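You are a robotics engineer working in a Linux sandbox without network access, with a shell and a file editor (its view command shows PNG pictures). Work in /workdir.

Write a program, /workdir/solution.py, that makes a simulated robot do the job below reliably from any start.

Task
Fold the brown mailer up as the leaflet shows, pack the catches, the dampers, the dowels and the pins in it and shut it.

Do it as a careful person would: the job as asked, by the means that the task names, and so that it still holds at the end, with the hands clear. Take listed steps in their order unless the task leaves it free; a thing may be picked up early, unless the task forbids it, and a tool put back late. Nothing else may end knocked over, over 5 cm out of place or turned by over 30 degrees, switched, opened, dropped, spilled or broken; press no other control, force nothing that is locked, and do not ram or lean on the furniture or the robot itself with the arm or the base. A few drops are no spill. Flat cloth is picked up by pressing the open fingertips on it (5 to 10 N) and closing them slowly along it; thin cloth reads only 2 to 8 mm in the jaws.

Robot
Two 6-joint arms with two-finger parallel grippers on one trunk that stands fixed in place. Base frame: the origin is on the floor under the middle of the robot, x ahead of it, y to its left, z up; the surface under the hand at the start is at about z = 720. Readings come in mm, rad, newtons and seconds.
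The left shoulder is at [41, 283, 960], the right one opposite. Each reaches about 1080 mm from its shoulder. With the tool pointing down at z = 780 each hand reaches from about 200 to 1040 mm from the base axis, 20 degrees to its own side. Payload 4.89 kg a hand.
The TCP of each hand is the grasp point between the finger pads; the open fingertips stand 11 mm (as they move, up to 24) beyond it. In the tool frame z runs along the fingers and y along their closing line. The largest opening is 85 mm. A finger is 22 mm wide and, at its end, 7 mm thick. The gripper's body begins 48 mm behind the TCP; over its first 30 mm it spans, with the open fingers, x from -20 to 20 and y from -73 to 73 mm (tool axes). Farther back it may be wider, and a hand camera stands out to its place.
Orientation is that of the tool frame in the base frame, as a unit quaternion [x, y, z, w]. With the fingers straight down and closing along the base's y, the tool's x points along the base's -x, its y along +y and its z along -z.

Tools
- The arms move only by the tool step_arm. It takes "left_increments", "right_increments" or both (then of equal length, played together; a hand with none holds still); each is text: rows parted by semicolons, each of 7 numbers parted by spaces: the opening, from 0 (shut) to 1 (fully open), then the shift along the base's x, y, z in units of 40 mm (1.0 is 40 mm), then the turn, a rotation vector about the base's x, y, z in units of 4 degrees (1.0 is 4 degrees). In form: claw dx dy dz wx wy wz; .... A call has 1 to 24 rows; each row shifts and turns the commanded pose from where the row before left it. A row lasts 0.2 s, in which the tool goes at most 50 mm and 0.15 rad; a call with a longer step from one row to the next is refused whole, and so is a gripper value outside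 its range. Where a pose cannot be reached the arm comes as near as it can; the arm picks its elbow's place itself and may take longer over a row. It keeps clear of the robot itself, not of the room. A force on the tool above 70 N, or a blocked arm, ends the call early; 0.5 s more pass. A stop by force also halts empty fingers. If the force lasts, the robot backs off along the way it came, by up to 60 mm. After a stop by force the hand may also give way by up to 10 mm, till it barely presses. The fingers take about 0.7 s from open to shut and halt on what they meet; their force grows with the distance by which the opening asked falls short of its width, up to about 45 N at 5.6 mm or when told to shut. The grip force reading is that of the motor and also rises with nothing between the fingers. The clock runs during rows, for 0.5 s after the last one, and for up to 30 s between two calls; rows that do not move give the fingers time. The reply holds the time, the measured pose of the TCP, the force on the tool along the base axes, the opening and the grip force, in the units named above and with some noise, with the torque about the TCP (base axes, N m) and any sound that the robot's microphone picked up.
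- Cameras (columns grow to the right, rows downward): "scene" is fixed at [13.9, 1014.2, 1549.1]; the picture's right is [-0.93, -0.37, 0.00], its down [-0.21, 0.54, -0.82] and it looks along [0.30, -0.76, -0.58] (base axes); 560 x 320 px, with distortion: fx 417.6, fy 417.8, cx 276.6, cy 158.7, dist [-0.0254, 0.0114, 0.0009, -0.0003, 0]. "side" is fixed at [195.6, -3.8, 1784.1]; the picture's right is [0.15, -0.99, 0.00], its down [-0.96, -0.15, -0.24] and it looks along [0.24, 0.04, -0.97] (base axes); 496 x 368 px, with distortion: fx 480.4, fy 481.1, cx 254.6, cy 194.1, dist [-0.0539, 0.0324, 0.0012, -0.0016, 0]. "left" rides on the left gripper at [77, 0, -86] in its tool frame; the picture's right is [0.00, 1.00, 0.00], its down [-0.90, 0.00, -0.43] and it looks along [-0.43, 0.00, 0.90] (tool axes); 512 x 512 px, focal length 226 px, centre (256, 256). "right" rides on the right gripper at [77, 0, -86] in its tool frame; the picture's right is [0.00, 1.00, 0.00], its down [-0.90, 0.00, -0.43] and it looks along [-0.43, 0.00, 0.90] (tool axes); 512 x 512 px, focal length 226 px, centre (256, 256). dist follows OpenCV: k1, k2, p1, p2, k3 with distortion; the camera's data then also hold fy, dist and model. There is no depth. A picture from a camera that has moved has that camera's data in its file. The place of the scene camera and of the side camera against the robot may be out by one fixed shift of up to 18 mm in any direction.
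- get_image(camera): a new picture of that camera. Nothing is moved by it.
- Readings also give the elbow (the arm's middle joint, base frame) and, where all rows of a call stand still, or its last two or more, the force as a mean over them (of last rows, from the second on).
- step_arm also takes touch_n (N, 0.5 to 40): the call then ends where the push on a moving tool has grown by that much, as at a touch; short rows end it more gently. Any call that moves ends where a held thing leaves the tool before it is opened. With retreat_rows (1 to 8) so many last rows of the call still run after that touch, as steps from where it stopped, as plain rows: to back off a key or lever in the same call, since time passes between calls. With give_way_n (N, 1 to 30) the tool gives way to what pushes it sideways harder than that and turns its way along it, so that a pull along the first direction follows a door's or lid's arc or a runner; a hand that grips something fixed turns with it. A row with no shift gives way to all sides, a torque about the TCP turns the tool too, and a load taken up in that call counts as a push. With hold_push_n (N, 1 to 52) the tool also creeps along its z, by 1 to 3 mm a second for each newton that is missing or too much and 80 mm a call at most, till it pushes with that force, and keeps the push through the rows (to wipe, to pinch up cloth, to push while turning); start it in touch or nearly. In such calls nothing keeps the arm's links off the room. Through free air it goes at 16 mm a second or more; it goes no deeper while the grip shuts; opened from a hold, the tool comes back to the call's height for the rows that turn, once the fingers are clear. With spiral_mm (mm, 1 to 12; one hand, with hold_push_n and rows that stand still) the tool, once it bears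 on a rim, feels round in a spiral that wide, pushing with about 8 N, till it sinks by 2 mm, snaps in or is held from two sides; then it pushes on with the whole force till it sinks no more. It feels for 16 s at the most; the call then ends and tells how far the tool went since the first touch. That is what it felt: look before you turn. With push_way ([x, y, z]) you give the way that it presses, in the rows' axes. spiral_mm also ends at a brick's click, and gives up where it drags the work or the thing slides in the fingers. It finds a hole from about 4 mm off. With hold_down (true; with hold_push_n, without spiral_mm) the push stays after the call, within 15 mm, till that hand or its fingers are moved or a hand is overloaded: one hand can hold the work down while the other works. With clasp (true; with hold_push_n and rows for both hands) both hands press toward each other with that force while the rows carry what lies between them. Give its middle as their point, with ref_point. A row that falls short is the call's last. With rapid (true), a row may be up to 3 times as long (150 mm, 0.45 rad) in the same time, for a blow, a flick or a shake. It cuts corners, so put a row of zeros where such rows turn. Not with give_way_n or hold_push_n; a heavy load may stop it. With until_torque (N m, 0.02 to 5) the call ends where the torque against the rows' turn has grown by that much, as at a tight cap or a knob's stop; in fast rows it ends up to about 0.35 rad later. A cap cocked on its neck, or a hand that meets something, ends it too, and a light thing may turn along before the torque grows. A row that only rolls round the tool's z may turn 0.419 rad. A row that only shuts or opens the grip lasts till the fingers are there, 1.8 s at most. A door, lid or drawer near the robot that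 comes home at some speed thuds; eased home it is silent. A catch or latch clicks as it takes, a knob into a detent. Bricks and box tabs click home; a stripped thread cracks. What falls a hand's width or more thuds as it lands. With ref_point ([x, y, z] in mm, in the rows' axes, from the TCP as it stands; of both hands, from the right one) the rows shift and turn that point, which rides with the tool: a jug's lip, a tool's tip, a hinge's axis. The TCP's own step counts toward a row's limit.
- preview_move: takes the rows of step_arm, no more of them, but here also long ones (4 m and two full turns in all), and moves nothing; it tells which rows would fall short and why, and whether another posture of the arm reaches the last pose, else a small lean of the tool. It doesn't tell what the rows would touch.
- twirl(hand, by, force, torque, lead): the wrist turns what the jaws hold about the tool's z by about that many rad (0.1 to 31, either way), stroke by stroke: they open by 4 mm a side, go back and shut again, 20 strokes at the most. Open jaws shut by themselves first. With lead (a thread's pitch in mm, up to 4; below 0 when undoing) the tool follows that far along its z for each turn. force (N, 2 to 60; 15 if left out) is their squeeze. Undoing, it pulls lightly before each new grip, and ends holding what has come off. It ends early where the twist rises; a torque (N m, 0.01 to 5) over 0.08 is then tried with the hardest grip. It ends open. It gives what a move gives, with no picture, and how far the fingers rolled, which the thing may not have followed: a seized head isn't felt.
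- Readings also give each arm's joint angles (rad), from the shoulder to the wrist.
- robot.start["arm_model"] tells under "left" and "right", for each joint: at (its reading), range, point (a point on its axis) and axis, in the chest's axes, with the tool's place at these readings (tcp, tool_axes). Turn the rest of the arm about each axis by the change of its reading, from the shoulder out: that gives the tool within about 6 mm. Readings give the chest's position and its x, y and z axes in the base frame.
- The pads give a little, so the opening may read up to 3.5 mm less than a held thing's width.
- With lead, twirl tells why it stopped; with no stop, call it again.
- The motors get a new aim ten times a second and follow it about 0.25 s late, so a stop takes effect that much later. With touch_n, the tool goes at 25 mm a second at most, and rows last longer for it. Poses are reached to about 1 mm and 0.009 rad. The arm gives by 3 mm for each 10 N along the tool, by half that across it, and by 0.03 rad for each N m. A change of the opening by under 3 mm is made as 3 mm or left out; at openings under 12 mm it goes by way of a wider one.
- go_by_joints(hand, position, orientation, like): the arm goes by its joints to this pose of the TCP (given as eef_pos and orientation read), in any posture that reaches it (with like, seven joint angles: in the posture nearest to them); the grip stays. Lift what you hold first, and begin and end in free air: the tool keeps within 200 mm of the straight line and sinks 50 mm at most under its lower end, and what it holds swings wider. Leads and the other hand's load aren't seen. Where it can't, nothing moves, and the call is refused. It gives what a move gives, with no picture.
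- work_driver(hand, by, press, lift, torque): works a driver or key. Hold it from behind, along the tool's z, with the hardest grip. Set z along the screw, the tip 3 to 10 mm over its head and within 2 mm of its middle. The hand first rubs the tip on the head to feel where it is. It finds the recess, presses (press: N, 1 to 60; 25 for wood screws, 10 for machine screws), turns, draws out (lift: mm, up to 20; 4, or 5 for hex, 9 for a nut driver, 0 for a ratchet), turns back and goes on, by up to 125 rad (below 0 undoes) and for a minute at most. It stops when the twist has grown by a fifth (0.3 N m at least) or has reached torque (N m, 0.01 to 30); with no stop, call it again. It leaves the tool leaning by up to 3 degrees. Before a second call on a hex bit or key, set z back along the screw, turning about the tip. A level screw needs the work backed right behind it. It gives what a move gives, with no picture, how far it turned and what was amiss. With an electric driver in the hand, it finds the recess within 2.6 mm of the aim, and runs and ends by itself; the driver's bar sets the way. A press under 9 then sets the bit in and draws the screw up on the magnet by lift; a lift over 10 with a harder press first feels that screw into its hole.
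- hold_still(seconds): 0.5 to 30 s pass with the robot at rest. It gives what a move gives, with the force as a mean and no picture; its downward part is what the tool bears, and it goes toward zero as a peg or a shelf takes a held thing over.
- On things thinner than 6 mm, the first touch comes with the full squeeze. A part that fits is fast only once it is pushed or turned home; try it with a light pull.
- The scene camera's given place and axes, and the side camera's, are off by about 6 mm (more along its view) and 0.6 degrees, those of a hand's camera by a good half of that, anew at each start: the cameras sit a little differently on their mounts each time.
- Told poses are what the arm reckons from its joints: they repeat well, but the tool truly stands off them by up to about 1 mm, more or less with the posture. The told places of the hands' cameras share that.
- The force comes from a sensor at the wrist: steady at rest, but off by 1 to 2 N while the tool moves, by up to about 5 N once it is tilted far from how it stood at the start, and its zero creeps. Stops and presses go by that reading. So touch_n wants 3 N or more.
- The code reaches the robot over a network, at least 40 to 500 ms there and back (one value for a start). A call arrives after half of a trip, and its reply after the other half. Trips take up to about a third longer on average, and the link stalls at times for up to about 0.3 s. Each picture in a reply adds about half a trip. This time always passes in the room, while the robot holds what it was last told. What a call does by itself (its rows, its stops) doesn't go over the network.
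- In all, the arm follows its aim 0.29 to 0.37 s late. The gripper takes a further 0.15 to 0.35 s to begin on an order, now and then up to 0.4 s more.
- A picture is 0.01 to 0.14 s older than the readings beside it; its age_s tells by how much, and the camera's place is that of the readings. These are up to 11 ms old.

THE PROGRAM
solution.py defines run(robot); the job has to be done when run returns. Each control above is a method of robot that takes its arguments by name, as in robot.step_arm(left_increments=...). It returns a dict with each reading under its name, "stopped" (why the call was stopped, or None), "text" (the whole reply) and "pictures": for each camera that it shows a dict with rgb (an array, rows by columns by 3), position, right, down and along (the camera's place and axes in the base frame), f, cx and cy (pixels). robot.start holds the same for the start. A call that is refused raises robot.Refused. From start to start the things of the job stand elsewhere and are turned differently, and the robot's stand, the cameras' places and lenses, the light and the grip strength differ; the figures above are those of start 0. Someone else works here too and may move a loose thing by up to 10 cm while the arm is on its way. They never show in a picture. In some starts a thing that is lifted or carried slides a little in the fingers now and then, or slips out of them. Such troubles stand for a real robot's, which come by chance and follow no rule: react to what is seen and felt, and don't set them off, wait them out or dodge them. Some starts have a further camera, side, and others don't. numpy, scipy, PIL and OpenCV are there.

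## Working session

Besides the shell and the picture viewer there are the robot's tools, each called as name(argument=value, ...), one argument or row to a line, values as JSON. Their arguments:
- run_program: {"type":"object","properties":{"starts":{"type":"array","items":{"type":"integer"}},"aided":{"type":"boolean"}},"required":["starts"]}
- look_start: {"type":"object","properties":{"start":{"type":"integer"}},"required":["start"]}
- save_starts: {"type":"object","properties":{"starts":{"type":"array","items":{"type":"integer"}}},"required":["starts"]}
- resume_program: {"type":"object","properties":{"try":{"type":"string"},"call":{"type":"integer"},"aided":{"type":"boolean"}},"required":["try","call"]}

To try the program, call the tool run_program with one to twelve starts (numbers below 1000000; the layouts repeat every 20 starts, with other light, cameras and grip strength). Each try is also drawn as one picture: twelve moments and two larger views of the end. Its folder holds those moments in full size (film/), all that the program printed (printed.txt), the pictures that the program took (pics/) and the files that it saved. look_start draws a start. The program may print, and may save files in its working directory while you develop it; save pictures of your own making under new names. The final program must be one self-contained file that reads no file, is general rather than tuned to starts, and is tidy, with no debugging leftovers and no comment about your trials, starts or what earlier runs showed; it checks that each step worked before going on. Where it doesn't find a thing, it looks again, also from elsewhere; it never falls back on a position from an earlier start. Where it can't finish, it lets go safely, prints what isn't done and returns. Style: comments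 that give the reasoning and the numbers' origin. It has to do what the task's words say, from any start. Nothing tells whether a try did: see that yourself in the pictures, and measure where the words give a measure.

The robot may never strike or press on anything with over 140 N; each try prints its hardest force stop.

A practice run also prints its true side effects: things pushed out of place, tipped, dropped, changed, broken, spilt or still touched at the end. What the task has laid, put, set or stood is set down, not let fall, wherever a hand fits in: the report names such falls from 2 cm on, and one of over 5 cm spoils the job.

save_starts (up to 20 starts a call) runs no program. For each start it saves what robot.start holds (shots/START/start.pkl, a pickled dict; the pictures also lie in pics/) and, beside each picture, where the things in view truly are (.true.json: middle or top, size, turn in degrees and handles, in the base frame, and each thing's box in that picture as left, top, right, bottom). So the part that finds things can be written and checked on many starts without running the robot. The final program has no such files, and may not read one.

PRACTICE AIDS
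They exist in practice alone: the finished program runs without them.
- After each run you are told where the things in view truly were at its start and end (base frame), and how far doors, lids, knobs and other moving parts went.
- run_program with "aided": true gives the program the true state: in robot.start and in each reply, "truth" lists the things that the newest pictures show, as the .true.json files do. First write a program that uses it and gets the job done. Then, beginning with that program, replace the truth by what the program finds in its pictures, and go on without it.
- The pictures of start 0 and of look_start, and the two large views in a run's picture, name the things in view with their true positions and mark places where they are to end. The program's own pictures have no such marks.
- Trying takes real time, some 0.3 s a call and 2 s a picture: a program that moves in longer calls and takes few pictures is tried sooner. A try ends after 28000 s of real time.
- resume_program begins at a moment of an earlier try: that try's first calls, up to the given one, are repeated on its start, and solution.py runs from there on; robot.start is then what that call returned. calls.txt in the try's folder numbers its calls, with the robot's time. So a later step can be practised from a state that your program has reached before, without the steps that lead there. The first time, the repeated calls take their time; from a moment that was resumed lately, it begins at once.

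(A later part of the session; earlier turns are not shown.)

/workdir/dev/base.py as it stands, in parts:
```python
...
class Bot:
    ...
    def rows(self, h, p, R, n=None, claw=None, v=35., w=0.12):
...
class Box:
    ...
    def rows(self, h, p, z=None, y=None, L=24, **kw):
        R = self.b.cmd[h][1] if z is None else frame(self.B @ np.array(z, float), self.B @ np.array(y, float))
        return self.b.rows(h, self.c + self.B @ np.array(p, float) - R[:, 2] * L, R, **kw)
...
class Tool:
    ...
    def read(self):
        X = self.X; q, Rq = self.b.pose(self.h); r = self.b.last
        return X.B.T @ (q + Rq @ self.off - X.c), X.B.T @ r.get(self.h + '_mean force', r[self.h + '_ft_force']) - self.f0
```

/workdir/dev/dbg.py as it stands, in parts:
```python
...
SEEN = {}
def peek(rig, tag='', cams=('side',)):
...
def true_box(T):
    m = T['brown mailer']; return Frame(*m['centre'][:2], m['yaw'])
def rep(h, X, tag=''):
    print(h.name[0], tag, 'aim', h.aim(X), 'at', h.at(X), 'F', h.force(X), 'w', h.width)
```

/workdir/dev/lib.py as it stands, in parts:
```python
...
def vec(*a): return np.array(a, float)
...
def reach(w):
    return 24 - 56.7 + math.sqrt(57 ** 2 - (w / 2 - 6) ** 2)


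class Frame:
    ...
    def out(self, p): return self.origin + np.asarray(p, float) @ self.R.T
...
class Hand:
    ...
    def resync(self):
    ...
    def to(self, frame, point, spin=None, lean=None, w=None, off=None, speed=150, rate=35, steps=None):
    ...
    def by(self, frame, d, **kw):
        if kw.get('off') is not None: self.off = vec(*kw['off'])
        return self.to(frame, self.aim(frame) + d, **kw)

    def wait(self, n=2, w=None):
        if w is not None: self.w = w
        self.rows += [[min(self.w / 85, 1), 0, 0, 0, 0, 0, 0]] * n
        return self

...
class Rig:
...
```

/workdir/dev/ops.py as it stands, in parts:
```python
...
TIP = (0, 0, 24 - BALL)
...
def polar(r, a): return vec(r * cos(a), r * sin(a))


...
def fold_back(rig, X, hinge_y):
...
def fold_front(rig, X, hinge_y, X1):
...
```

```bash
cd /workdir; ls dev runs | head -100
```

```text
dev:
base.py
dbg.py
e1.py
e2.py
e3.py
e4.py
e5.py
e6.py
e7.py
geo.py
lay.py
lib.py
log.sh
main.py
mk.sh
ops.py
ortho.py
t1.py

runs:
002_start0
003_start0
004_start1
005_start1
006_start1
007_start0
008_start1
009_start1
010_start1
011_start1
012_start1
013_start1
014_start1
015_start1
016_start1
017_start1
018_start1
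019_start1
020_start1
021_start1
022_start15
023_start15
024_start15
025_start15
026_start15
027_start15
028_start15
```

```bash
cd /workdir; cat dev/lib.py; cat dev/dbg.py
```

```text
import math

import cv2
import numpy as np
from scipy.spatial.transform import Rotation

TABLE = 720.0


def sin(a): return math.sin(math.radians(a))
def cos(a): return math.cos(math.radians(a))
def vec(*a): return np.array(a, float)
def turn_z(a): return Rotation.from_rotvec([0, 0, math.radians(a)]).as_matrix()


def attitude(spin, lean_x, lean_y):
    upright = np.column_stack([(cos(spin), sin(spin), 0), (sin(spin), -cos(spin), 0), (0, 0, -1)])
    return Rotation.from_rotvec(np.radians([-lean_y, lean_x, 0])).as_matrix() @ upright


def reach(w):
    return 24 - 56.7 + math.sqrt(57 ** 2 - (w / 2 - 6) ** 2)


class Frame:
    def __init__(self, x, y, yaw):
        self.origin, self.yaw, self.R = vec(x, y, TABLE), yaw, turn_z(yaw)

    def out(self, p): return self.origin + np.asarray(p, float) @ self.R.T
    def into(self, p): return (np.asarray(p, float) - self.origin) @ self.R


class Hand:
    def __init__(self, rig, name):
        self.rig, self.name, self.rows = rig, name, []
        self.angles = vec(180, 0, 0)
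        self.w = self.width
        self.off = vec(0, 0, 24)
        self.zero = np.zeros(3)
        self.resync()

    @property
    def width(self): return self.rig.last[self.name + '_width']

    def pose(self):
        r = self.rig.last
        return vec(*r[self.name + '_eef_pos']), Rotation.from_quat(r[self.name + '_orientation']).as_matrix()

    def resync(self):
        self.p, self.R = self.pose()
        axis = np.cross([0, 0, 1], -self.R[:, 2])
        tilt = math.atan2(np.linalg.norm(axis), -self.R[2, 2])
        axis *= tilt / max(np.linalg.norm(axis), 1e-9)
        x = Rotation.from_rotvec(-axis).apply(self.R[:, 0])
        spin = math.degrees(math.atan2(x[1], x[0]))
        spin += 360 * round((self.angles[0] - spin) / 360)
        self.angles = vec(spin, math.degrees(axis[1]), -math.degrees(axis[0]))

    def to(self, frame, point, spin=None, lean=None, w=None, off=None, speed=150, rate=35, steps=None):
        if w is not None: self.w = w
        if off is not None: self.off = vec(*off)
        goal = self.angles.copy()
        if spin is not None: goal[0] = (spin + frame.yaw) % 360
        if lean is not None: goal[1:] = frame.R[:2, :2] @ lean
        a, b, start = self.p + self.R @ self.off, frame.out(point), self.angles
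        swing = abs(goal[0] - start[0]) + np.linalg.norm(goal[1:] - start[1:])
        n = steps or max(1, math.ceil(np.linalg.norm(b - a) / (0.2 * speed) - 1e-6), math.ceil(swing / (0.2 * rate) - 1e-6))
        for k in range(1, n + 1):
            R = attitude(*(start + (goal - start) * k / n))
            shift = np.round((a + (b - a) * k / n - R @ self.off - self.p) / 40, 3)
            twist = np.round(Rotation.from_matrix(R @ self.R.T).as_rotvec(degrees=True) / 4, 3)
            self.p = self.p + shift * 40
            self.R = Rotation.from_rotvec(twist * 4, degrees=True).as_matrix() @ self.R
            self.rows.append([min(self.w / 85, 1), *shift, *twist])
        self.angles = goal
        return self

    def by(self, frame, d, **kw):
        if kw.get('off') is not None: self.off = vec(*kw['off'])
        return self.to(frame, self.aim(frame) + d, **kw)

    def wait(self, n=2, w=None):
        if w is not None: self.w = w
        self.rows += [[min(self.w / 85, 1), 0, 0, 0, 0, 0, 0]] * n
        return self

    def run(self, **options):
        self.rig.run(**options)
        return self

    def aim(self, frame): return frame.into(self.p + self.R @ self.off)

    def at(self, frame):
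        p, R = self.pose()
        return frame.into(p + R @ self.off)

    def raw_force(self):
        r = self.rig.last
        return vec(*r.get(self.name + '_mean force', r[self.name + '_ft_force']))

    def tare(self):
        self.zero = self.raw_force()
        return self

    def force(self, frame): return (self.raw_force() - self.zero) @ frame.R


class Rig:
    def __init__(self, robot):
        self.robot, self.last = robot, robot.start
        self.left, self.right = Hand(self, 'left'), Hand(self, 'right')

    def run(self, **options):
        hands = [h for h in (self.left, self.right) if h.rows]
        n = max(len(h.rows) for h in hands)
        rows = {h.name: h.wait(n - len(h.rows)).rows for h in hands}
        for h in hands: h.rows = []
        for i in range(0, n, 24):
            text = {name + '_increments': '; '.join(' '.join('%.3f' % v for v in r) for r in rs[i:i + 24]) for name, rs in rows.items()}
            self.last = self.robot.step_arm(**text, **options)
            note(self.last)
            if self.last['stopped']:
                for h in hands: h.resync()
                return False
        return True
_log = open('log.txt', 'w')
def print(*a):
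    _log.write(' '.join(('%.1f' % x if isinstance(x, float) else str(x)) for x in a) + '\n'); _log.flush()
np.set_printoptions(suppress=True, precision=1, linewidth=200)
_calls = [0]
def note(r):
    _calls[0] += 1
    odd = [l for l in r['text'].split('\n') if l and not l.startswith(('t:', 'left_', 'right_', 'chest', 'left joints', 'right joints', 'stops so'))]
    if odd: print('NOTE', _calls[0], odd)
def truth(r):
    t = r.get('truth') or []
    t = t['things'] if isinstance(t, dict) else t
    return {x['name'].replace('brown mailer ', ''): x for x in t}
SEEN = {}
def peek(rig, tag='', cams=('side',)):
    T = {}
    for c in cams:
        T.update(truth(rig.robot.get_image(camera=c))); _calls[0] += 1
    SEEN.update(T)
    s = ' '.join('%s=%.0f' % (''.join(w[0] for w in n.split()).upper(), t['now']) for n, t in sorted(T.items()) if 'now' in t and abs(t['now']) > .5)
    m = T.get('brown mailer')
    print('#%d' % _calls[0], tag, s, (m['centre'], m['yaw'], m['tilt']) if m else None)
    return T
def true_box(T):
    m = T['brown mailer']; return Frame(*m['centre'][:2], m['yaw'])
def rep(h, X, tag=''):
    print(h.name[0], tag, 'aim', h.aim(X), 'at', h.at(X), 'F', h.force(X), 'w', h.width)
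```

```bash
cd /workdir; cat dev/ops.py; cat dev/main.py; cat dev/geo.py; cat dev/mk.sh dev/log.sh
```

```text
BALL = 3.0
TIP = (0, 0, 24 - BALL)
BOARD = 2.7


def polar(r, a): return vec(r * cos(a), r * sin(a))


def press(hand, X, x, y, spin, lean, newtons=18):
    """Hold the card down with the shut fingertips."""
    hand.to(X, (x, y, 22), spin, lean, w=0, off=TIP).wait(3).run().tare()
    hand.to(X, (x, y, 12), speed=25).to(X, (x, y, 5), speed=6).wait(2).run()
    for _ in range(5):
        f = hand.force(X)
        if abs(f[2] - newtons) < 3 and np.hypot(*f[:2]) < 2.5:
            break
        step = vec(f[0] / 6, f[1] / 6, (f[2] - newtons) / 3) if f[2] > 2 else vec(0, 0, -4)
        hand.by(X, step, speed=6).wait(2).run()
    rep(hand, X, 'press')


def front_edge(x, back, front):
    """The front wall's edge while the back wall lies flat and the two creases stand at these angles."""
    y, z = (54, BOARD / 2) + polar(108, 180 - back) + polar(55, 180 - back - front)
    return vec(x, y, z)


def lift_front(rig, X):
    H, P = rig.left, rig.right
    x, w = 25, 60
    H.to(X, (x - 10, 72, 80), -180, (-30, 0), w=0, off=TIP)
    P.to(X, (x, -117, 80), 0, (0, -4), w=w, off=(0, w / 2 + BALL, reach(w) - BALL)).run()
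    press(H, X, x - 10, 72, -180, (-30, 0), 20)
    P.to(X, (x, -117, 9)).wait(3).run().tare()
    P.to(X, (x, -117, 1.8), speed=5).wait(2).run(); rep(P, X)
    z = P.at(X)[2] - 1
    for y in np.arange(-113.5, -103, .7):
        P.to(X, (x, y, z), speed=5).wait(2).run()
        if P.force(X)[1] < -7: break
    rep(P, X); rep(H, X); last = 0
    for a in (2, 6, 12, 18, 25):
        for b in np.linspace(last, a, 7)[1:]:
            inward = y + 109 + np.interp(b, [2, 20], [0, 5])
            P.to(X, front_edge(x, b, min(.45 * b, 9)) + (0, inward * cos(1.2 * b), z - .5 - inward * sin(1.2 * b)), lean=(0, -np.interp(b, [.5, 6], [4, 34])), speed=12, rate=15)
        P.wait(2).run(); rep(P, X, a); peek(rig, '', ('right',)); last = a
    P.to(X, (x, -130, 30), speed=40).wait(2).run(); peek(rig, 'rel', ('right',)); rep(H, X)


def fold_back(rig, X, hinge_y):
    H, P = rig.left, rig.right
    x, w = 25, 50
    P.to(X, (x, -122, 14), 0, (0, -34), w=w, off=(0, w / 2, reach(w) - 12), speed=60)
    for b in np.arange(4, 55.1, 3):
        P.to(X, front_edge(x, b, 3), speed=50)
    P.to(X, front_edge(x, 55, 0), lean=(0, -35), off=(0, w / 2 - BOARD / 2, 24 - 63), speed=40)
    P.to(X, front_edge(x, 55, 0), w=14, off=(0, 7 - BOARD / 2, 24 - 63), steps=4).wait(2)
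    P.to(X, front_edge(x, 55, 0), w=0, off=(0, 0, 24 - 63), steps=2).wait(4).run()
    rep(P, X, 'pinch'); peek(rig, '', ('right',))
    H.by(X, (0, 0, 12), speed=30).by(X, (-80, 40, 40)).to(X, (-300, 0, 200), -90, (0, 0)).run()
    hinge = (0, 0, 124)
    P.to(X, (x, 54, 1), lean=(0, 0), off=hinge)
    P.to(X, (x, hinge_y, 1), speed=60).to(X, (x, hinge_y, .5), lean=(0, 45), rate=25).wait(2).run(); rep(P, X, 'over'); peek(rig, '', ('side', 'left'))
    P.to(X, (x, hinge_y, 1.5), lean=(0, 0)).wait(3, w=16).run(); peek(rig, 'rest', ('side', 'left'))


def fold_front(rig, X, hinge_y, X1):
    P = rig.right; x = 25
    P.to(X, (x, hinge_y, 109.5), off=(0, 0, 44), speed=60).wait(5, w=0)
    for b in np.arange(85, -1, -5):
        y, z = (hinge_y, BOARD / 2) + polar(108, 180 - b)
        P.to(X, (x, y, z), lean=(0, np.interp(b, [0, 50, 90], [-10, -40, 0])), speed=60)
    P.wait(2).run(); rep(P, X, 'down'); peek(rig, '', ('side', 'left'))
    P.to(X1, (x, -54, 2), 0, (0, 0), speed=60)
    P.to(X1, (x, -54, .5), lean=(0, 45), rate=25).wait(2).run(); rep(P, X1, 'over'); peek(rig, '', ('side', 'left'))
    P.to(X1, (x, -54, .5), lean=(20, 0)).wait(2).run(); rep(P, X1, 'back'); peek(rig, '', ('side', 'left'))


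def fold_ears(rig, X, P, s):
    spin = -90 + 90 * s
    for t in (-1, 1):
        P.to(X, (s * 200, t * 90, 60), spin, (s * 40, 0), w=0, off=TIP).to(X, (s * 133, t * 85, 20))
        for a in np.arange(-20, 101, 10):
            u, v = polar(38, a)
            P.to(X, (s * (95 + u), t * (54 - v), 20), speed=40)
        P.wait(2).run(); peek(rig, 'ear', ('side', P.name))
        P.to(X, (s * 150, t * 10, 25), speed=80).to(X, (s * 200, t * 10, 60))
    P.wait(1).run(); peek(rig, 'ears', ('side', P.name))


def pinch_front(rig, X, H, s):
    H.to(X, (s * 25, -60, 90), -90 + 90 * s, (s * 20, 0), w=40, off=(0, 0, 24))
    H.to(X, (s * 25, -57, 22), speed=60).to(X, (s * 25, -54, 22), w=0, steps=5).wait(2).by(X, (0, 0, -1)).wait(2).run(); rep(H, X, 'pinch')


def let_go(X, H, s):
    H.wait(4, w=30).by(X, (s * 25, -5, 75)).to(X, (s * 260, -20, 200), lean=(0, 0)).run()


def rock(rig, X, H, s):
    x = s * 25
    for side in (-1, 1):
        p, R = H.p, H.R
        lean = s * 20
        off = R.T @ (X.out((side * 98, -54, 1)) - p)
        H.to(X, (side * 98, -54, 1), off=off)
        H.to(X, (side * 98, -54, .5), lean=(lean + side * (45 if side == s else 55), 0), rate=20).wait(2).run(); rep(H, X, 'rock'); peek(rig, '', ('side', 'right'))
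        H.to(X, (side * 98, -54, 1), lean=(lean, 0), rate=25).wait(2).run(); peek(rig, '', ('side', 'right'))
def run(robot):
    rig = Rig(robot); L, R = rig.left, rig.right
    X = Frame(435, 15, -97); X1 = Frame(440, 20, -90)
    L.angles[0] = 83; R.angles[0] = 263; L.resync(); R.resync(); L.off = vec(*TIP); L.w = 0
    fold_back(rig, X, -20)
    fold_front(rig, X, -20 + 60, X1) if 0 else None
    R.wait(5, w=0).to(X, (25, 54, 1.5), speed=60).wait(3, w=16)
    fold_front(rig, X, 54, X1)
    fold_ears(rig, X1, L, -1)
    pinch_front(rig, X1, L, -1); let_go(X1, R, 1)
    fold_ears(rig, X1, R, 1)
    R.to(X1, (330, -20, 260), -90, (0, 0)).run()
    rock(rig, X1, L, -1)
# offline clearance checker
import numpy as np, cv2
from scipy.spatial import cKDTree
from lib import *
def rot(axis,a,piv):
    R=Rotation.from_rotvec(np.radians(a)*np.array(axis,float)).as_matrix(); M=np.eye(4); M[:3,:3]=R; M[:3,3]=np.array(piv)-R@np.array(piv); return M
def panels(**a):
    g=lambda k:a.get(k,a.get(k[1:],0)); z=1.35; P={}
    rect=lambda x0,x1,y0,y1:[(x0,y0),(x1,y0),(x1,y1),(x0,y1)]
    FW=rot((-1,0,0),a.get('FW',0),(0,-54,z)); BW=rot((1,0,0),a.get('BW',0),(0,54,z)); L=BW@rot((1,0,0),a.get('L',0),(0,109,z))
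    P['base']=(np.eye(4),rect(-98,98,-54,54)); P['FW']=(FW,rect(-95,95,-109,-54)); P['BW']=(BW,rect(-95,95,54,109)); P['L']=(L,rect(-87,87,109,213.6))
    P['TF']=(L@rot((1,0,0),a.get('TF',0),(0,213.6,z)),[(-82,213.6),(82,213.6),(82,242),(76,256),(62,262),(-62,262),(-76,256),(-82,242)])
    for s,n in((1,'R'),(-1,'L')):
        h=lambda k,x:rot((0,-s,0),g(n+k),(s*x,0,z)); m=lambda p,t=1:[(s*x,t*y) for x,y in p]
        ear=[(95,57),(143,57),(143,92),(120,106),(95,107)]
        P[n+'FE']=(FW@h('FE',95),m(ear,-1)); P[n+'BE']=(BW@h('BE',95),m(ear))
        O=h('OW',98); T=O@h('WT',153.3); I=T@h('IW',160)
        P[n+'OW']=(O,m(rect(98,153.3,-55,55))); P[n+'WT']=(T,m(rect(153.3,160,-52,52))); P[n+'IW']=(I,m([(160,-51),(212,-48),(212,48),(160,51)]))
        P[n+'LW']=(L@h('LW',87),m([(87,112),(105,120),(120,140),(127,170),(127,206),(87,206)]))
    out={}
    for k,(M,poly) in P.items():
        poly=np.array(poly,'f4'); pts=[np.linspace(p,q,int(np.linalg.norm(q-p)/2)+2) for p,q in zip(poly,np.roll(poly,-1,0))]
        G=np.stack(np.meshgrid(np.arange(*np.sort([poly[:,0].min(),poly[:,0].max()]),3),np.arange(poly[:,1].min(),poly[:,1].max(),3)),-1).reshape(-1,2)
        pts.append(np.array([q for q in G if cv2.pointPolygonTest(poly,(float(q[0]),float(q[1])),False)>0]).reshape(-1,2))
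        q=np.vstack(pts); out[k]=(np.c_[q,np.full(len(q),z)]@M[:3,:3].T+M[:3,3])
    return out
def gripper(w):
    t=reach(w); parts={'finger':[], 'body':[], 'cam':[]}
    def ring(hx,y0,y1,z,x0=None):
        c=np.array([(-hx if x0 is None else x0,y0),(hx,y0),(hx,y1),(-hx if x0 is None else x0,y1)])
        q=np.vstack([np.linspace(p,r,int(np.linalg.norm(r-p)/3)+2) for p,r in zip(c,np.roll(c,-1,0))]); return np.c_[q,np.full(len(q),z)]
    for s in (1,-1):
        for k in np.arange(0,38.1,2): parts['finger'].append(ring(11,w/2,w/2+np.interp(k,[0,7],[6.5,13]),t-k)*[1,s,1])
        for z in np.arange(t-39,-48,-2.):
            parts['body'].append(ring(14,np.interp(-z,[38-t,48],[w/2,min(w/2,15)]),np.interp(-z,[38-t,46-t,64],[w/2+13,w/2+29,max(60,w/2+22)]),z)*[1,s,1])
    for z in np.arange(-48,-100,-2.):
        hy=np.interp(-z,[46-t,64,78,96],[w/2+29,max(60,w/2+22),60,38]); parts['body'].append(ring(19,-hy,hy,z))
    for z in np.arange(-86,-121,-3.): parts['body'].append(ring(-19,-20,20,z,-55))
    a=np.radians(np.arange(0,360,6))
    for z in np.arange(-100,-290,-3.): r=38 if z>-180 else 50; parts['body'].append(np.c_[r*np.cos(a),r*np.sin(a),a*0+z])
    for z in np.arange(-84,-117,-3.): parts['cam'].append(ring(97,-15,15,z,38 if z<-100 else 65))
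    return {k:np.vstack(v) for k,v in parts.items()}
def place(p,spin,lean,w=0,off=None):
    R=attitude(spin,*lean); off=vec(0,0,reach(w)) if off is None else vec(*off)
    return {k:(v-off)@R.T+p for k,v in gripper(w).items()}
def clear(G,P,lim=25):
    out=[]
    for g,pts in G.items():
        tr=cKDTree(pts)
        for k,q in P.items():
            d=tr.query(q,distance_upper_bound=lim)[0].min()-(1.35 if k not in G else 0)
            if d<lim-2: out.append('%s-%s %.0f'%(g,k,d))
        if g!='finger' and pts[:,2].min()<lim: out.append('%s-table %.0f'%(g,pts[:,2].min()))
    return out
cd /workdir; cat dev/lib.py dev/dbg.py dev/ops.py dev/main.py > solution.py; python3 -m py_compile solution.py
cat $(ls -d /workdir/runs/* | tail -1)/log.txt | sed -E 's/ [A-Z]+=-?0\b//g; s/\.0([],])/\1/g'
```

View /workdir/start0/pics/000_side.png

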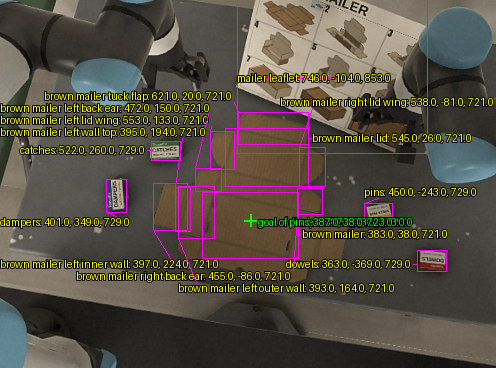

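```bash
cd /workdir; sh dev/log.sh; ls runs/028_start15/pics | tail -8; cat dev/ortho.py dev/lay.py
```

```text
r pinch aim [ 25.  -39.5 134.9] at [ 24.4 -39.3 134.8] F [-0.2 -1.1  2.1] w 2.9
#3  BW=54 LOW=2 ROW=2 ([458, 12, 766], -97, 55)
r over aim [ 25.  -20.    0.5] at [ 24.4 -19.6   2.1] F [0.  3.7 4. ] w 2.9
#7  BW=135 L=1 ([453, 12, 760], -97, 135)
#10 rest BW=86 ([415, 17, 776], -97, 86)
r down aim [ 25.  -54.    1.3] at [ 23.8 -53.4   2. ] F [-0.2 -0.8  2.4] w 2.9
#14  BW=61 FW=79 ([435, 12, 722], -97, 1)
r over aim [ 25.  -54.    0.5] at [ 24.5 -52.9   1.4] F [-0.3  1.6  2.1] w 2.9
#17  BW=56 FW=135 LFE=-1 L=-1 RFE=-1 ([441, 17, 721], -90, 0)
r back aim [ 25.  -54.    0.5] at [ 24.6 -53.8   1.4] F [-2.8  2.9  4.4] w 3.2
#20  BW=57 FW=90 LFE=-1 L=-1 RFE=-1 ROW=1 ([440, 8, 721], -90, 0)
#24 ear BW=57 FW=90 LFE=101 RFE=-1 ROW=1 ([440, 8, 722], -90, 0)
#28 ear BW=51 FW=90 LBE=76 LFE=53 RFE=-1 ROW=1 ([441, 7, 721], -90, 0)
#31 ears BW=51 FW=90 LBE=38 LFE=53 RFE=-1 ROW=1 ([440, 8, 722], -90, 0)
l pinch aim [-25. -54.  21.] at [-24.5 -55.8  14.2] F [1.8 3.2 2.9] w 3.2
#37 ear BW=56 FW=91 LFE=53 RFE=131 ([436, 9, 721], -90, 0)
#41 ear BW=71 FW=91 LFE=53 RBE=128 RFE=70 RLW=1 RWT=1 ([436, 11, 722], -90, 0)
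#44 ears BW=67 FW=91 LBE=38 LFE=53 RBE=68 RFE=70 RWT=1 ([436, 11, 722], -90, 0)
l rock aim [-98.  -54.    0.5] at [-98.8 -56.8  -6.4] F [ 3.9 -0.3  4.5] w 3.2
#48  BW=66 FW=86 LBE=38 LFE=54 LIW=6 LOW=10 LWT=9 RFE=70 ([436, 43, 779], -92, 25)
#51  BW=63 FW=91 LBE=38 LFE=53 LIW=1 LOW=1 LWT=1 RBE=68 RFE=70 ([436, 11, 723], -90, 1)
l rock aim [ 98.  -54.    0.5] at [ 98.1 -56.8  -6.4] F [-1.9  0.1  2.3] w 3.2
#54  BW=63 FW=86 LBE=38 LFE=53 LIW=1 LWT=1 RBE=68 RFE=79 ROW=37 ([436, -40, 792], -89, 41)
#57  BW=61 FW=90 LBE=38 LFE=52 LIW=1 LOW=2 LWT=1 RBE=68 RFE=69 ([437, 11, 725], -90, 2)
102_side.json
102_side.png
103_right.json
103_right.png
105_side.json
105_side.png
106_right.json
106_right.png
import cv2,json,glob,numpy as np,sys
def load(f):
    d=json.load(open(f.replace('.png','.json'))); d={k:(np.array(v) if isinstance(v,list) else v) for k,v in d.items()}
    d['rgb']=cv2.imread(f)[:,:,::-1].copy(); return d
def project(c,P):
    d=P-c['position']; z=d@c['along']; x=d@c['right']/z; y=d@c['down']/z
    if 'dist' in c:
        k1,k2,p1,p2,k3=c['dist']; r=x*x+y*y; g=1+k1*r+k2*r*r+k3*r**3
        x,y=x*g+2*p1*x*y+p2*(r+2*x*x), y*g+p1*(r+2*y*y)+2*p2*x*y
    return np.stack([c['f']*x+c['cx'],c.get('fy',c['f'])*y+c['cy']],-1),z
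def ortho(c,o,a,x0,x1,y0,y1,s,z=723):
    X,Y=np.meshgrid(np.arange(x0,x1,1/s),np.arange(y1,y0,-1/s))
    P=np.stack([o[0]+np.cos(a)*X-np.sin(a)*Y,o[1]+np.sin(a)*X+np.cos(a)*Y,X*0+z],-1)
    uv,zz=project(c,P); uv[zz<1]=-5
    return cv2.remap(c['rgb'],(uv[...,0]-.5).astype('f4'),(uv[...,1]-.5).astype('f4'),cv2.INTER_CUBIC)
def grid(im,x0,x1,y0,y1,s,step=20):
    for x in range(int(np.ceil(x0/step))*step,int(x1),step):
        cv2.line(im,(int((x-x0)*s),0),(int((x-x0)*s),8),(255,255,0),1); cv2.putText(im,str(x),(int((x-x0)*s)-10,22),0,.35,(255,255,0),1)
        for y in range(int(np.ceil(y0/step))*step,int(y1),step): cv2.circle(im,(int((x-x0)*s),int((y1-y)*s)),1,(0,255,255),-1)
    for y in range(int(np.ceil(y0/step))*step,int(y1),step):
        cv2.putText(im,str(y),(2,int((y1-y)*s)+4),0,.35,(255,255,0),1)
    return im
import json,glob,numpy as np,pickle
def things(s):
    T={}
    for f in glob.glob('/workdir/shots/%d/pics/*.true.json'%s):
        for t in json.load(open(f))['things']: T[t['name']]=t
    return T
if __name__=='__main__':
  for s in range(20):
    T=things(s); m=T['brown mailer']; l=T.get('mailer leaflet')
    print(s,m['centre'][:2],m['yaw'],m['foot_top_z'],'|',l and (l['centre'],l['size'],l['yaw'],l['tilt']),'|',[T[k]['centre'][:2] if k in T else None for k in('catches','dampers','dowels','pins')])
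```

```bash
cd /workdir; python3 -c "
import cv2,numpy as np
a=cv2.imread('runs/028_start15/pics/105_side.png'); b=cv2.imread('runs/028_start15/pics/106_right.png')
a=cv2.resize(a,None,fx=512/368,fy=512/368)
cv2.imwrite('/tmp/v.png',np.hstack([a[:512],b]))"; python3 dev/lay.py 2>/dev/null | head -0; cd dev; python3 lay.py
```

```text
0 [383.0, 38.0] -94.0 [720.0, 723.0] | ([746.0, -104.0, 853.0], [420.0, 193.0, 265.0], -105.0, 0) | [[522.0, 260.0], [401.0, 349.0], [363.0, -369.0], [450.0, -243.0]]
1 [507.0, -3.0] -88.0 [720.0, 723.0] | None | [[620.0, 397.0], [739.0, 194.0], [759.0, -211.0], [666.0, -372.0]]
2 [589.0, 59.0] 138.0 [720.0, 723.0] | ([919.0, 82.0, 853.0], [420.0, 193.0, 265.0], -75.0, 0) | [[547.0, 315.0], [689.0, 275.0], [547.0, -398.0], [628.0, -331.0]]
3 [453.0, -140.0] -45.0 [720.0, 723.0] | None | [[408.0, 297.0], [530.0, 266.0], [493.0, -481.0], [392.0, -318.0]]
4 [511.0, -73.0] -80.0 [720.0, 723.0] | None | [[450.0, 235.0], [744.0, 174.0], [652.0, -251.0], [537.0, -405.0]]
5 [654.0, 48.0] 173.0 [720.0, 723.0] | None | [[514.0, 342.0], [523.0, 247.0], [588.0, -363.0], [814.0, -279.0]]
6 [492.0, 56.0] -60.0 [720.0, 723.0] | ([865.0, 179.0, 853.0], [420.0, 193.0, 265.0], -80.0, 0) | [[671.0, 322.0], [468.0, 431.0], [718.0, -94.0], [520.0, -360.0]]
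7 [662.0, 110.0] 97.0 [720.0, 723.0] | None | [[530.0, 300.0], [633.0, 408.0], [827.0, -225.0], [627.0, -274.0]]
8 [680.0, -158.0] 100.0 [720.0, 723.0] | None | [[574.0, 116.0], [647.0, 196.0], [718.0, -478.0], [462.0, -318.0]]
9 [385.0, -43.0] -94.0 [720.0, 723.0] | ([770.0, -78.0, 853.0], [420.0, 193.0, 265.0], -94.0, 0) | [[558.0, 136.0], [386.0, 232.0], [386.0, -354.0], [409.0, -479.0]]
10 [555.0, 110.0] -120.0 [720.0, 723.0] | None | [[816.0, 227.0], [476.0, 379.0], [687.0, -183.0], [575.0, -169.0]]
11 [598.0, 119.0] -126.0 [720.0, 723.0] | None | [[508.0, 366.0], [618.0, 402.0], [493.0, -136.0], [561.0, -262.0]]
12 [611.0, -15.0] -150.0 [720.0, 723.0] | None | [[594.0, 239.0], [602.0, 359.0], [710.0, -419.0], [501.0, -247.0]]
13 [580.0, 91.0] -87.0 [720.0, 723.0] | None | [[541.0, 448.0], [685.0, 297.0], [486.0, -141.0], [677.0, -207.0]]
14 [490.0, 51.0] 32.0 [720.0, 723.0] | None | [[653.0, 255.0], [553.0, 400.0], [391.0, -332.0], [543.0, -248.0]]
15 [435.0, 15.0] -97.0 [720.0, 723.0] | ([822.0, 32.0, 853.0], [420.0, 193.0, 265.0], -80.0, 0) | [[494.0, 334.0], [599.0, 290.0], [502.0, -266.0], [390.0, -317.0]]
16 [559.0, 11.0] -37.0 [720.0, 723.0] | None | [[546.0, 341.0], [450.0, 293.0], [597.0, -386.0], [458.0, -285.0]]
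17 [491.0, -11.0] -71.0 [720.0, 723.0] | ([862.0, 30.0, 853.0], [420.0, 193.0, 265.0], -90.0, 0) | [[522.0, 333.0], [439.0, 423.0], [385.0, -286.0], [616.0, -252.0]]
18 [569.0, -86.0] -62.0 [720.0, 723.0] | None | [[635.0, 340.0], [503.0, 265.0], [680.0, -351.0], [519.0, -343.0]]
19 [472.0, -94.0] 20.0 [720.0, 723.0] | ([799.0, 10.0, 853.0], [420.0, 193.0, 265.0], -90.0, 0) | [[391.0, 368.0], [525.0, 344.0], [534.0, -358.0], [357.0, -382.0]]
```

View /tmp/v.png

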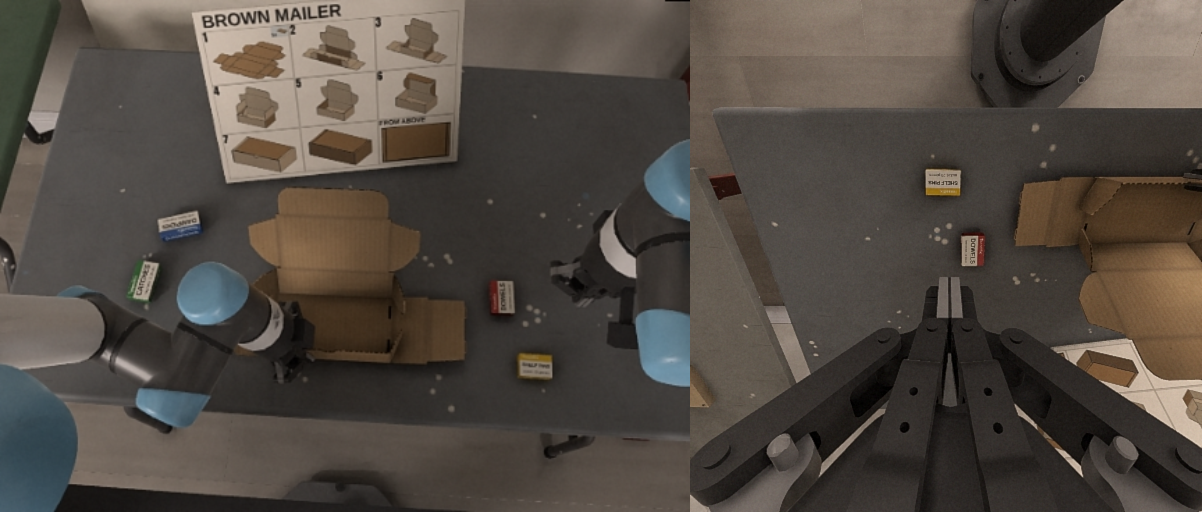

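```bash
cd /workdir
python3 - <<'E'
import re
s=open('dev/ops.py').read()
s=s[:s.index("    P.to(X1, (x, -54, .5), lean=(20, 0))")]
s+='''    P.to(X1, (x, -54, .5), lean=(0, 0)).wait(2).run(); rep(P, X1, 'back'); peek(rig, '', ('side', 'left'))


KNOB = (0, 0, 15)


def fold_ears(rig, X, P, s):
    for t in (-1, 1):
        P.to(X, (s * 210, t * 90, 70), -90, (s * 40, 0), w=0, off=KNOB).settle().to(X, (s * 133, t * 88, 24))
        for a in np.arange(-10, 141, 10):
            u, v = polar(34, a) + polar(14, a - 90)
            P.to(X, (s * (95 + u), t * (54 - v), 24), speed=40)
        P.wait(2).run(); peek(rig, 'ear', ('side', P.name))
        P.to(X, (s * 85, 0, 26), speed=80).to(X, (s * 150, 0, 30), speed=80).to(X, (s * 200, 0, 60))
    P.wait(1).run(); peek(rig, 'ears', ('side', P.name))


def pinch_front(rig, X, H, s):
    H.to(X, (s * 35, -62, 95), -90 + 90 * s, (s * 15, 0), w=44, off=(0, 0, 24)).settle()
    H.to(X, (s * 35, -59, 22), speed=60).to(X, (s * 35, -54, 22), w=0, steps=5).wait(2).by(X, (0, 0, -.7)).wait(2).run(); rep(H, X, 'pinch')


def let_go(X, H, s):
    H.off = vec(0, 0, 24)
    H.wait(4, w=36).by(X, (s * 15, -5, 80)).to(X, (s * 260, -20, 200), -90, (0, 0)).run()


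def roll_side(rig, X, H, P, s):
    P.to(X, (s * 245, 0, 50), -90, (s * 45, 0), w=0, off=KNOB).settle().to(X, (s * 235, 0, 14), speed=60)
    pivot = vec(-s * 98, -54, 0)
    lean = X.R[:2, :2].T @ H.angles[1:]
    H.to(X, pivot, off=H.R.T @ (X.out(pivot) - H.p))
    H.to(X, pivot, lean=lean - (s * 7, 0), rate=15).wait(2).run(); peek(rig, 'tip', ('side', P.name))
    P.to(X, (s * 198, 0, 16), speed=60).run()
    H.wait(2).to(X, pivot, lean=lean, rate=10)
    for a in np.arange(15, 91, 5):
        x, z = (98, 1.35) + polar(92, a) + polar(11.3, a - 90)
        P.to(X, (s * x, 0, z), speed=50)
    P.wait(2).run(); peek(rig, 'up', ('side', P.name)); rep(P, X)
    for a in np.arange(100, 181, 10):
        x, z = (95, 56.6) + polar(36, a) + polar(11.3, a - 90)
        P.to(X, (s * x, 0, z), lean=(s * np.interp(a, [120, 180], [45, 0]), 0), speed=40)
        if a in (130, 180): P.wait(2).run(); peek(rig, 'over', ('side', P.name)); rep(P, X)
    for inner, w, z, n in ((62, 60, 59, 5), (62, 60, 50, 2), (66, 36, 50, 4), (66, 36, 30, 4), (81, 20, 18, 5), (91, 7, 18, 4)):
        w0 = P.w
        for k in range(1, n + 1):
            pass
        P.to(X, (s * (inner + w / 2), 0, z), w=w, off=(0, 0, reach(w)), steps=n).wait(2).run(); peek(rig, 'w%d' % w, ('side', P.name)); rep(P, X)
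    P.wait(4, w=26).by(X, (0, 0, 70)).wait(1).run(); peek(rig, 'done', ('side', P.name, 'scene'))
'''
open('dev/ops.py','w').write(s)
s=open('dev/lib.py').read()
s=s.replace('''        if w is not None: self.w = w
        if off is not None: self.off = vec(*off)
        goal =''','''        w0 = self.w
        if w is not None: self.w = w
        if off is not None: self.off = vec(*off)
        goal =''')
s=s.replace("self.rows.append([min(self.w / 85, 1), *shift, *twist])","self.rows.append([min((w0 + (self.w - w0) * k / n if steps else self.w) / 85, 1), *shift, *twist])")
s=s.replace('''    def aim(self''','''    def settle(self):
        self.wait(2).run().resync()
        return self

    def aim(self''')
open('dev/lib.py','w').write(s)
E
cat > dev/main.py <<'E'
def run(robot):
    rig = Rig(robot); L, R = rig.left, rig.right
    X = Frame(435, 15, -97); X1 = Frame(440, 20, -90)
    L.angles[0] = 83; R.angles[0] = 263; L.resync(); R.resync(); L.off = vec(*TIP); L.w = 0
    fold_back(rig, X, -20)
    R.wait(5, w=0).to(X, (25, 54, 1.5), speed=60).wait(3, w=16)
    fold_front(rig, X, 54, X1)
    X1 = true_box(SEEN)
    fold_ears(rig, X1, L, -1)
    let_go(X1, R, 1); pinch_front(rig, X1, L, -1)
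    peek(rig, '', ('side', 'right')); X1 = true_box(SEEN)
    fold_ears(rig, X1, R, 1)
    roll_side(rig, X1, L, R, 1)
E
sh dev/mk.sh
```

```text
(no output)
```

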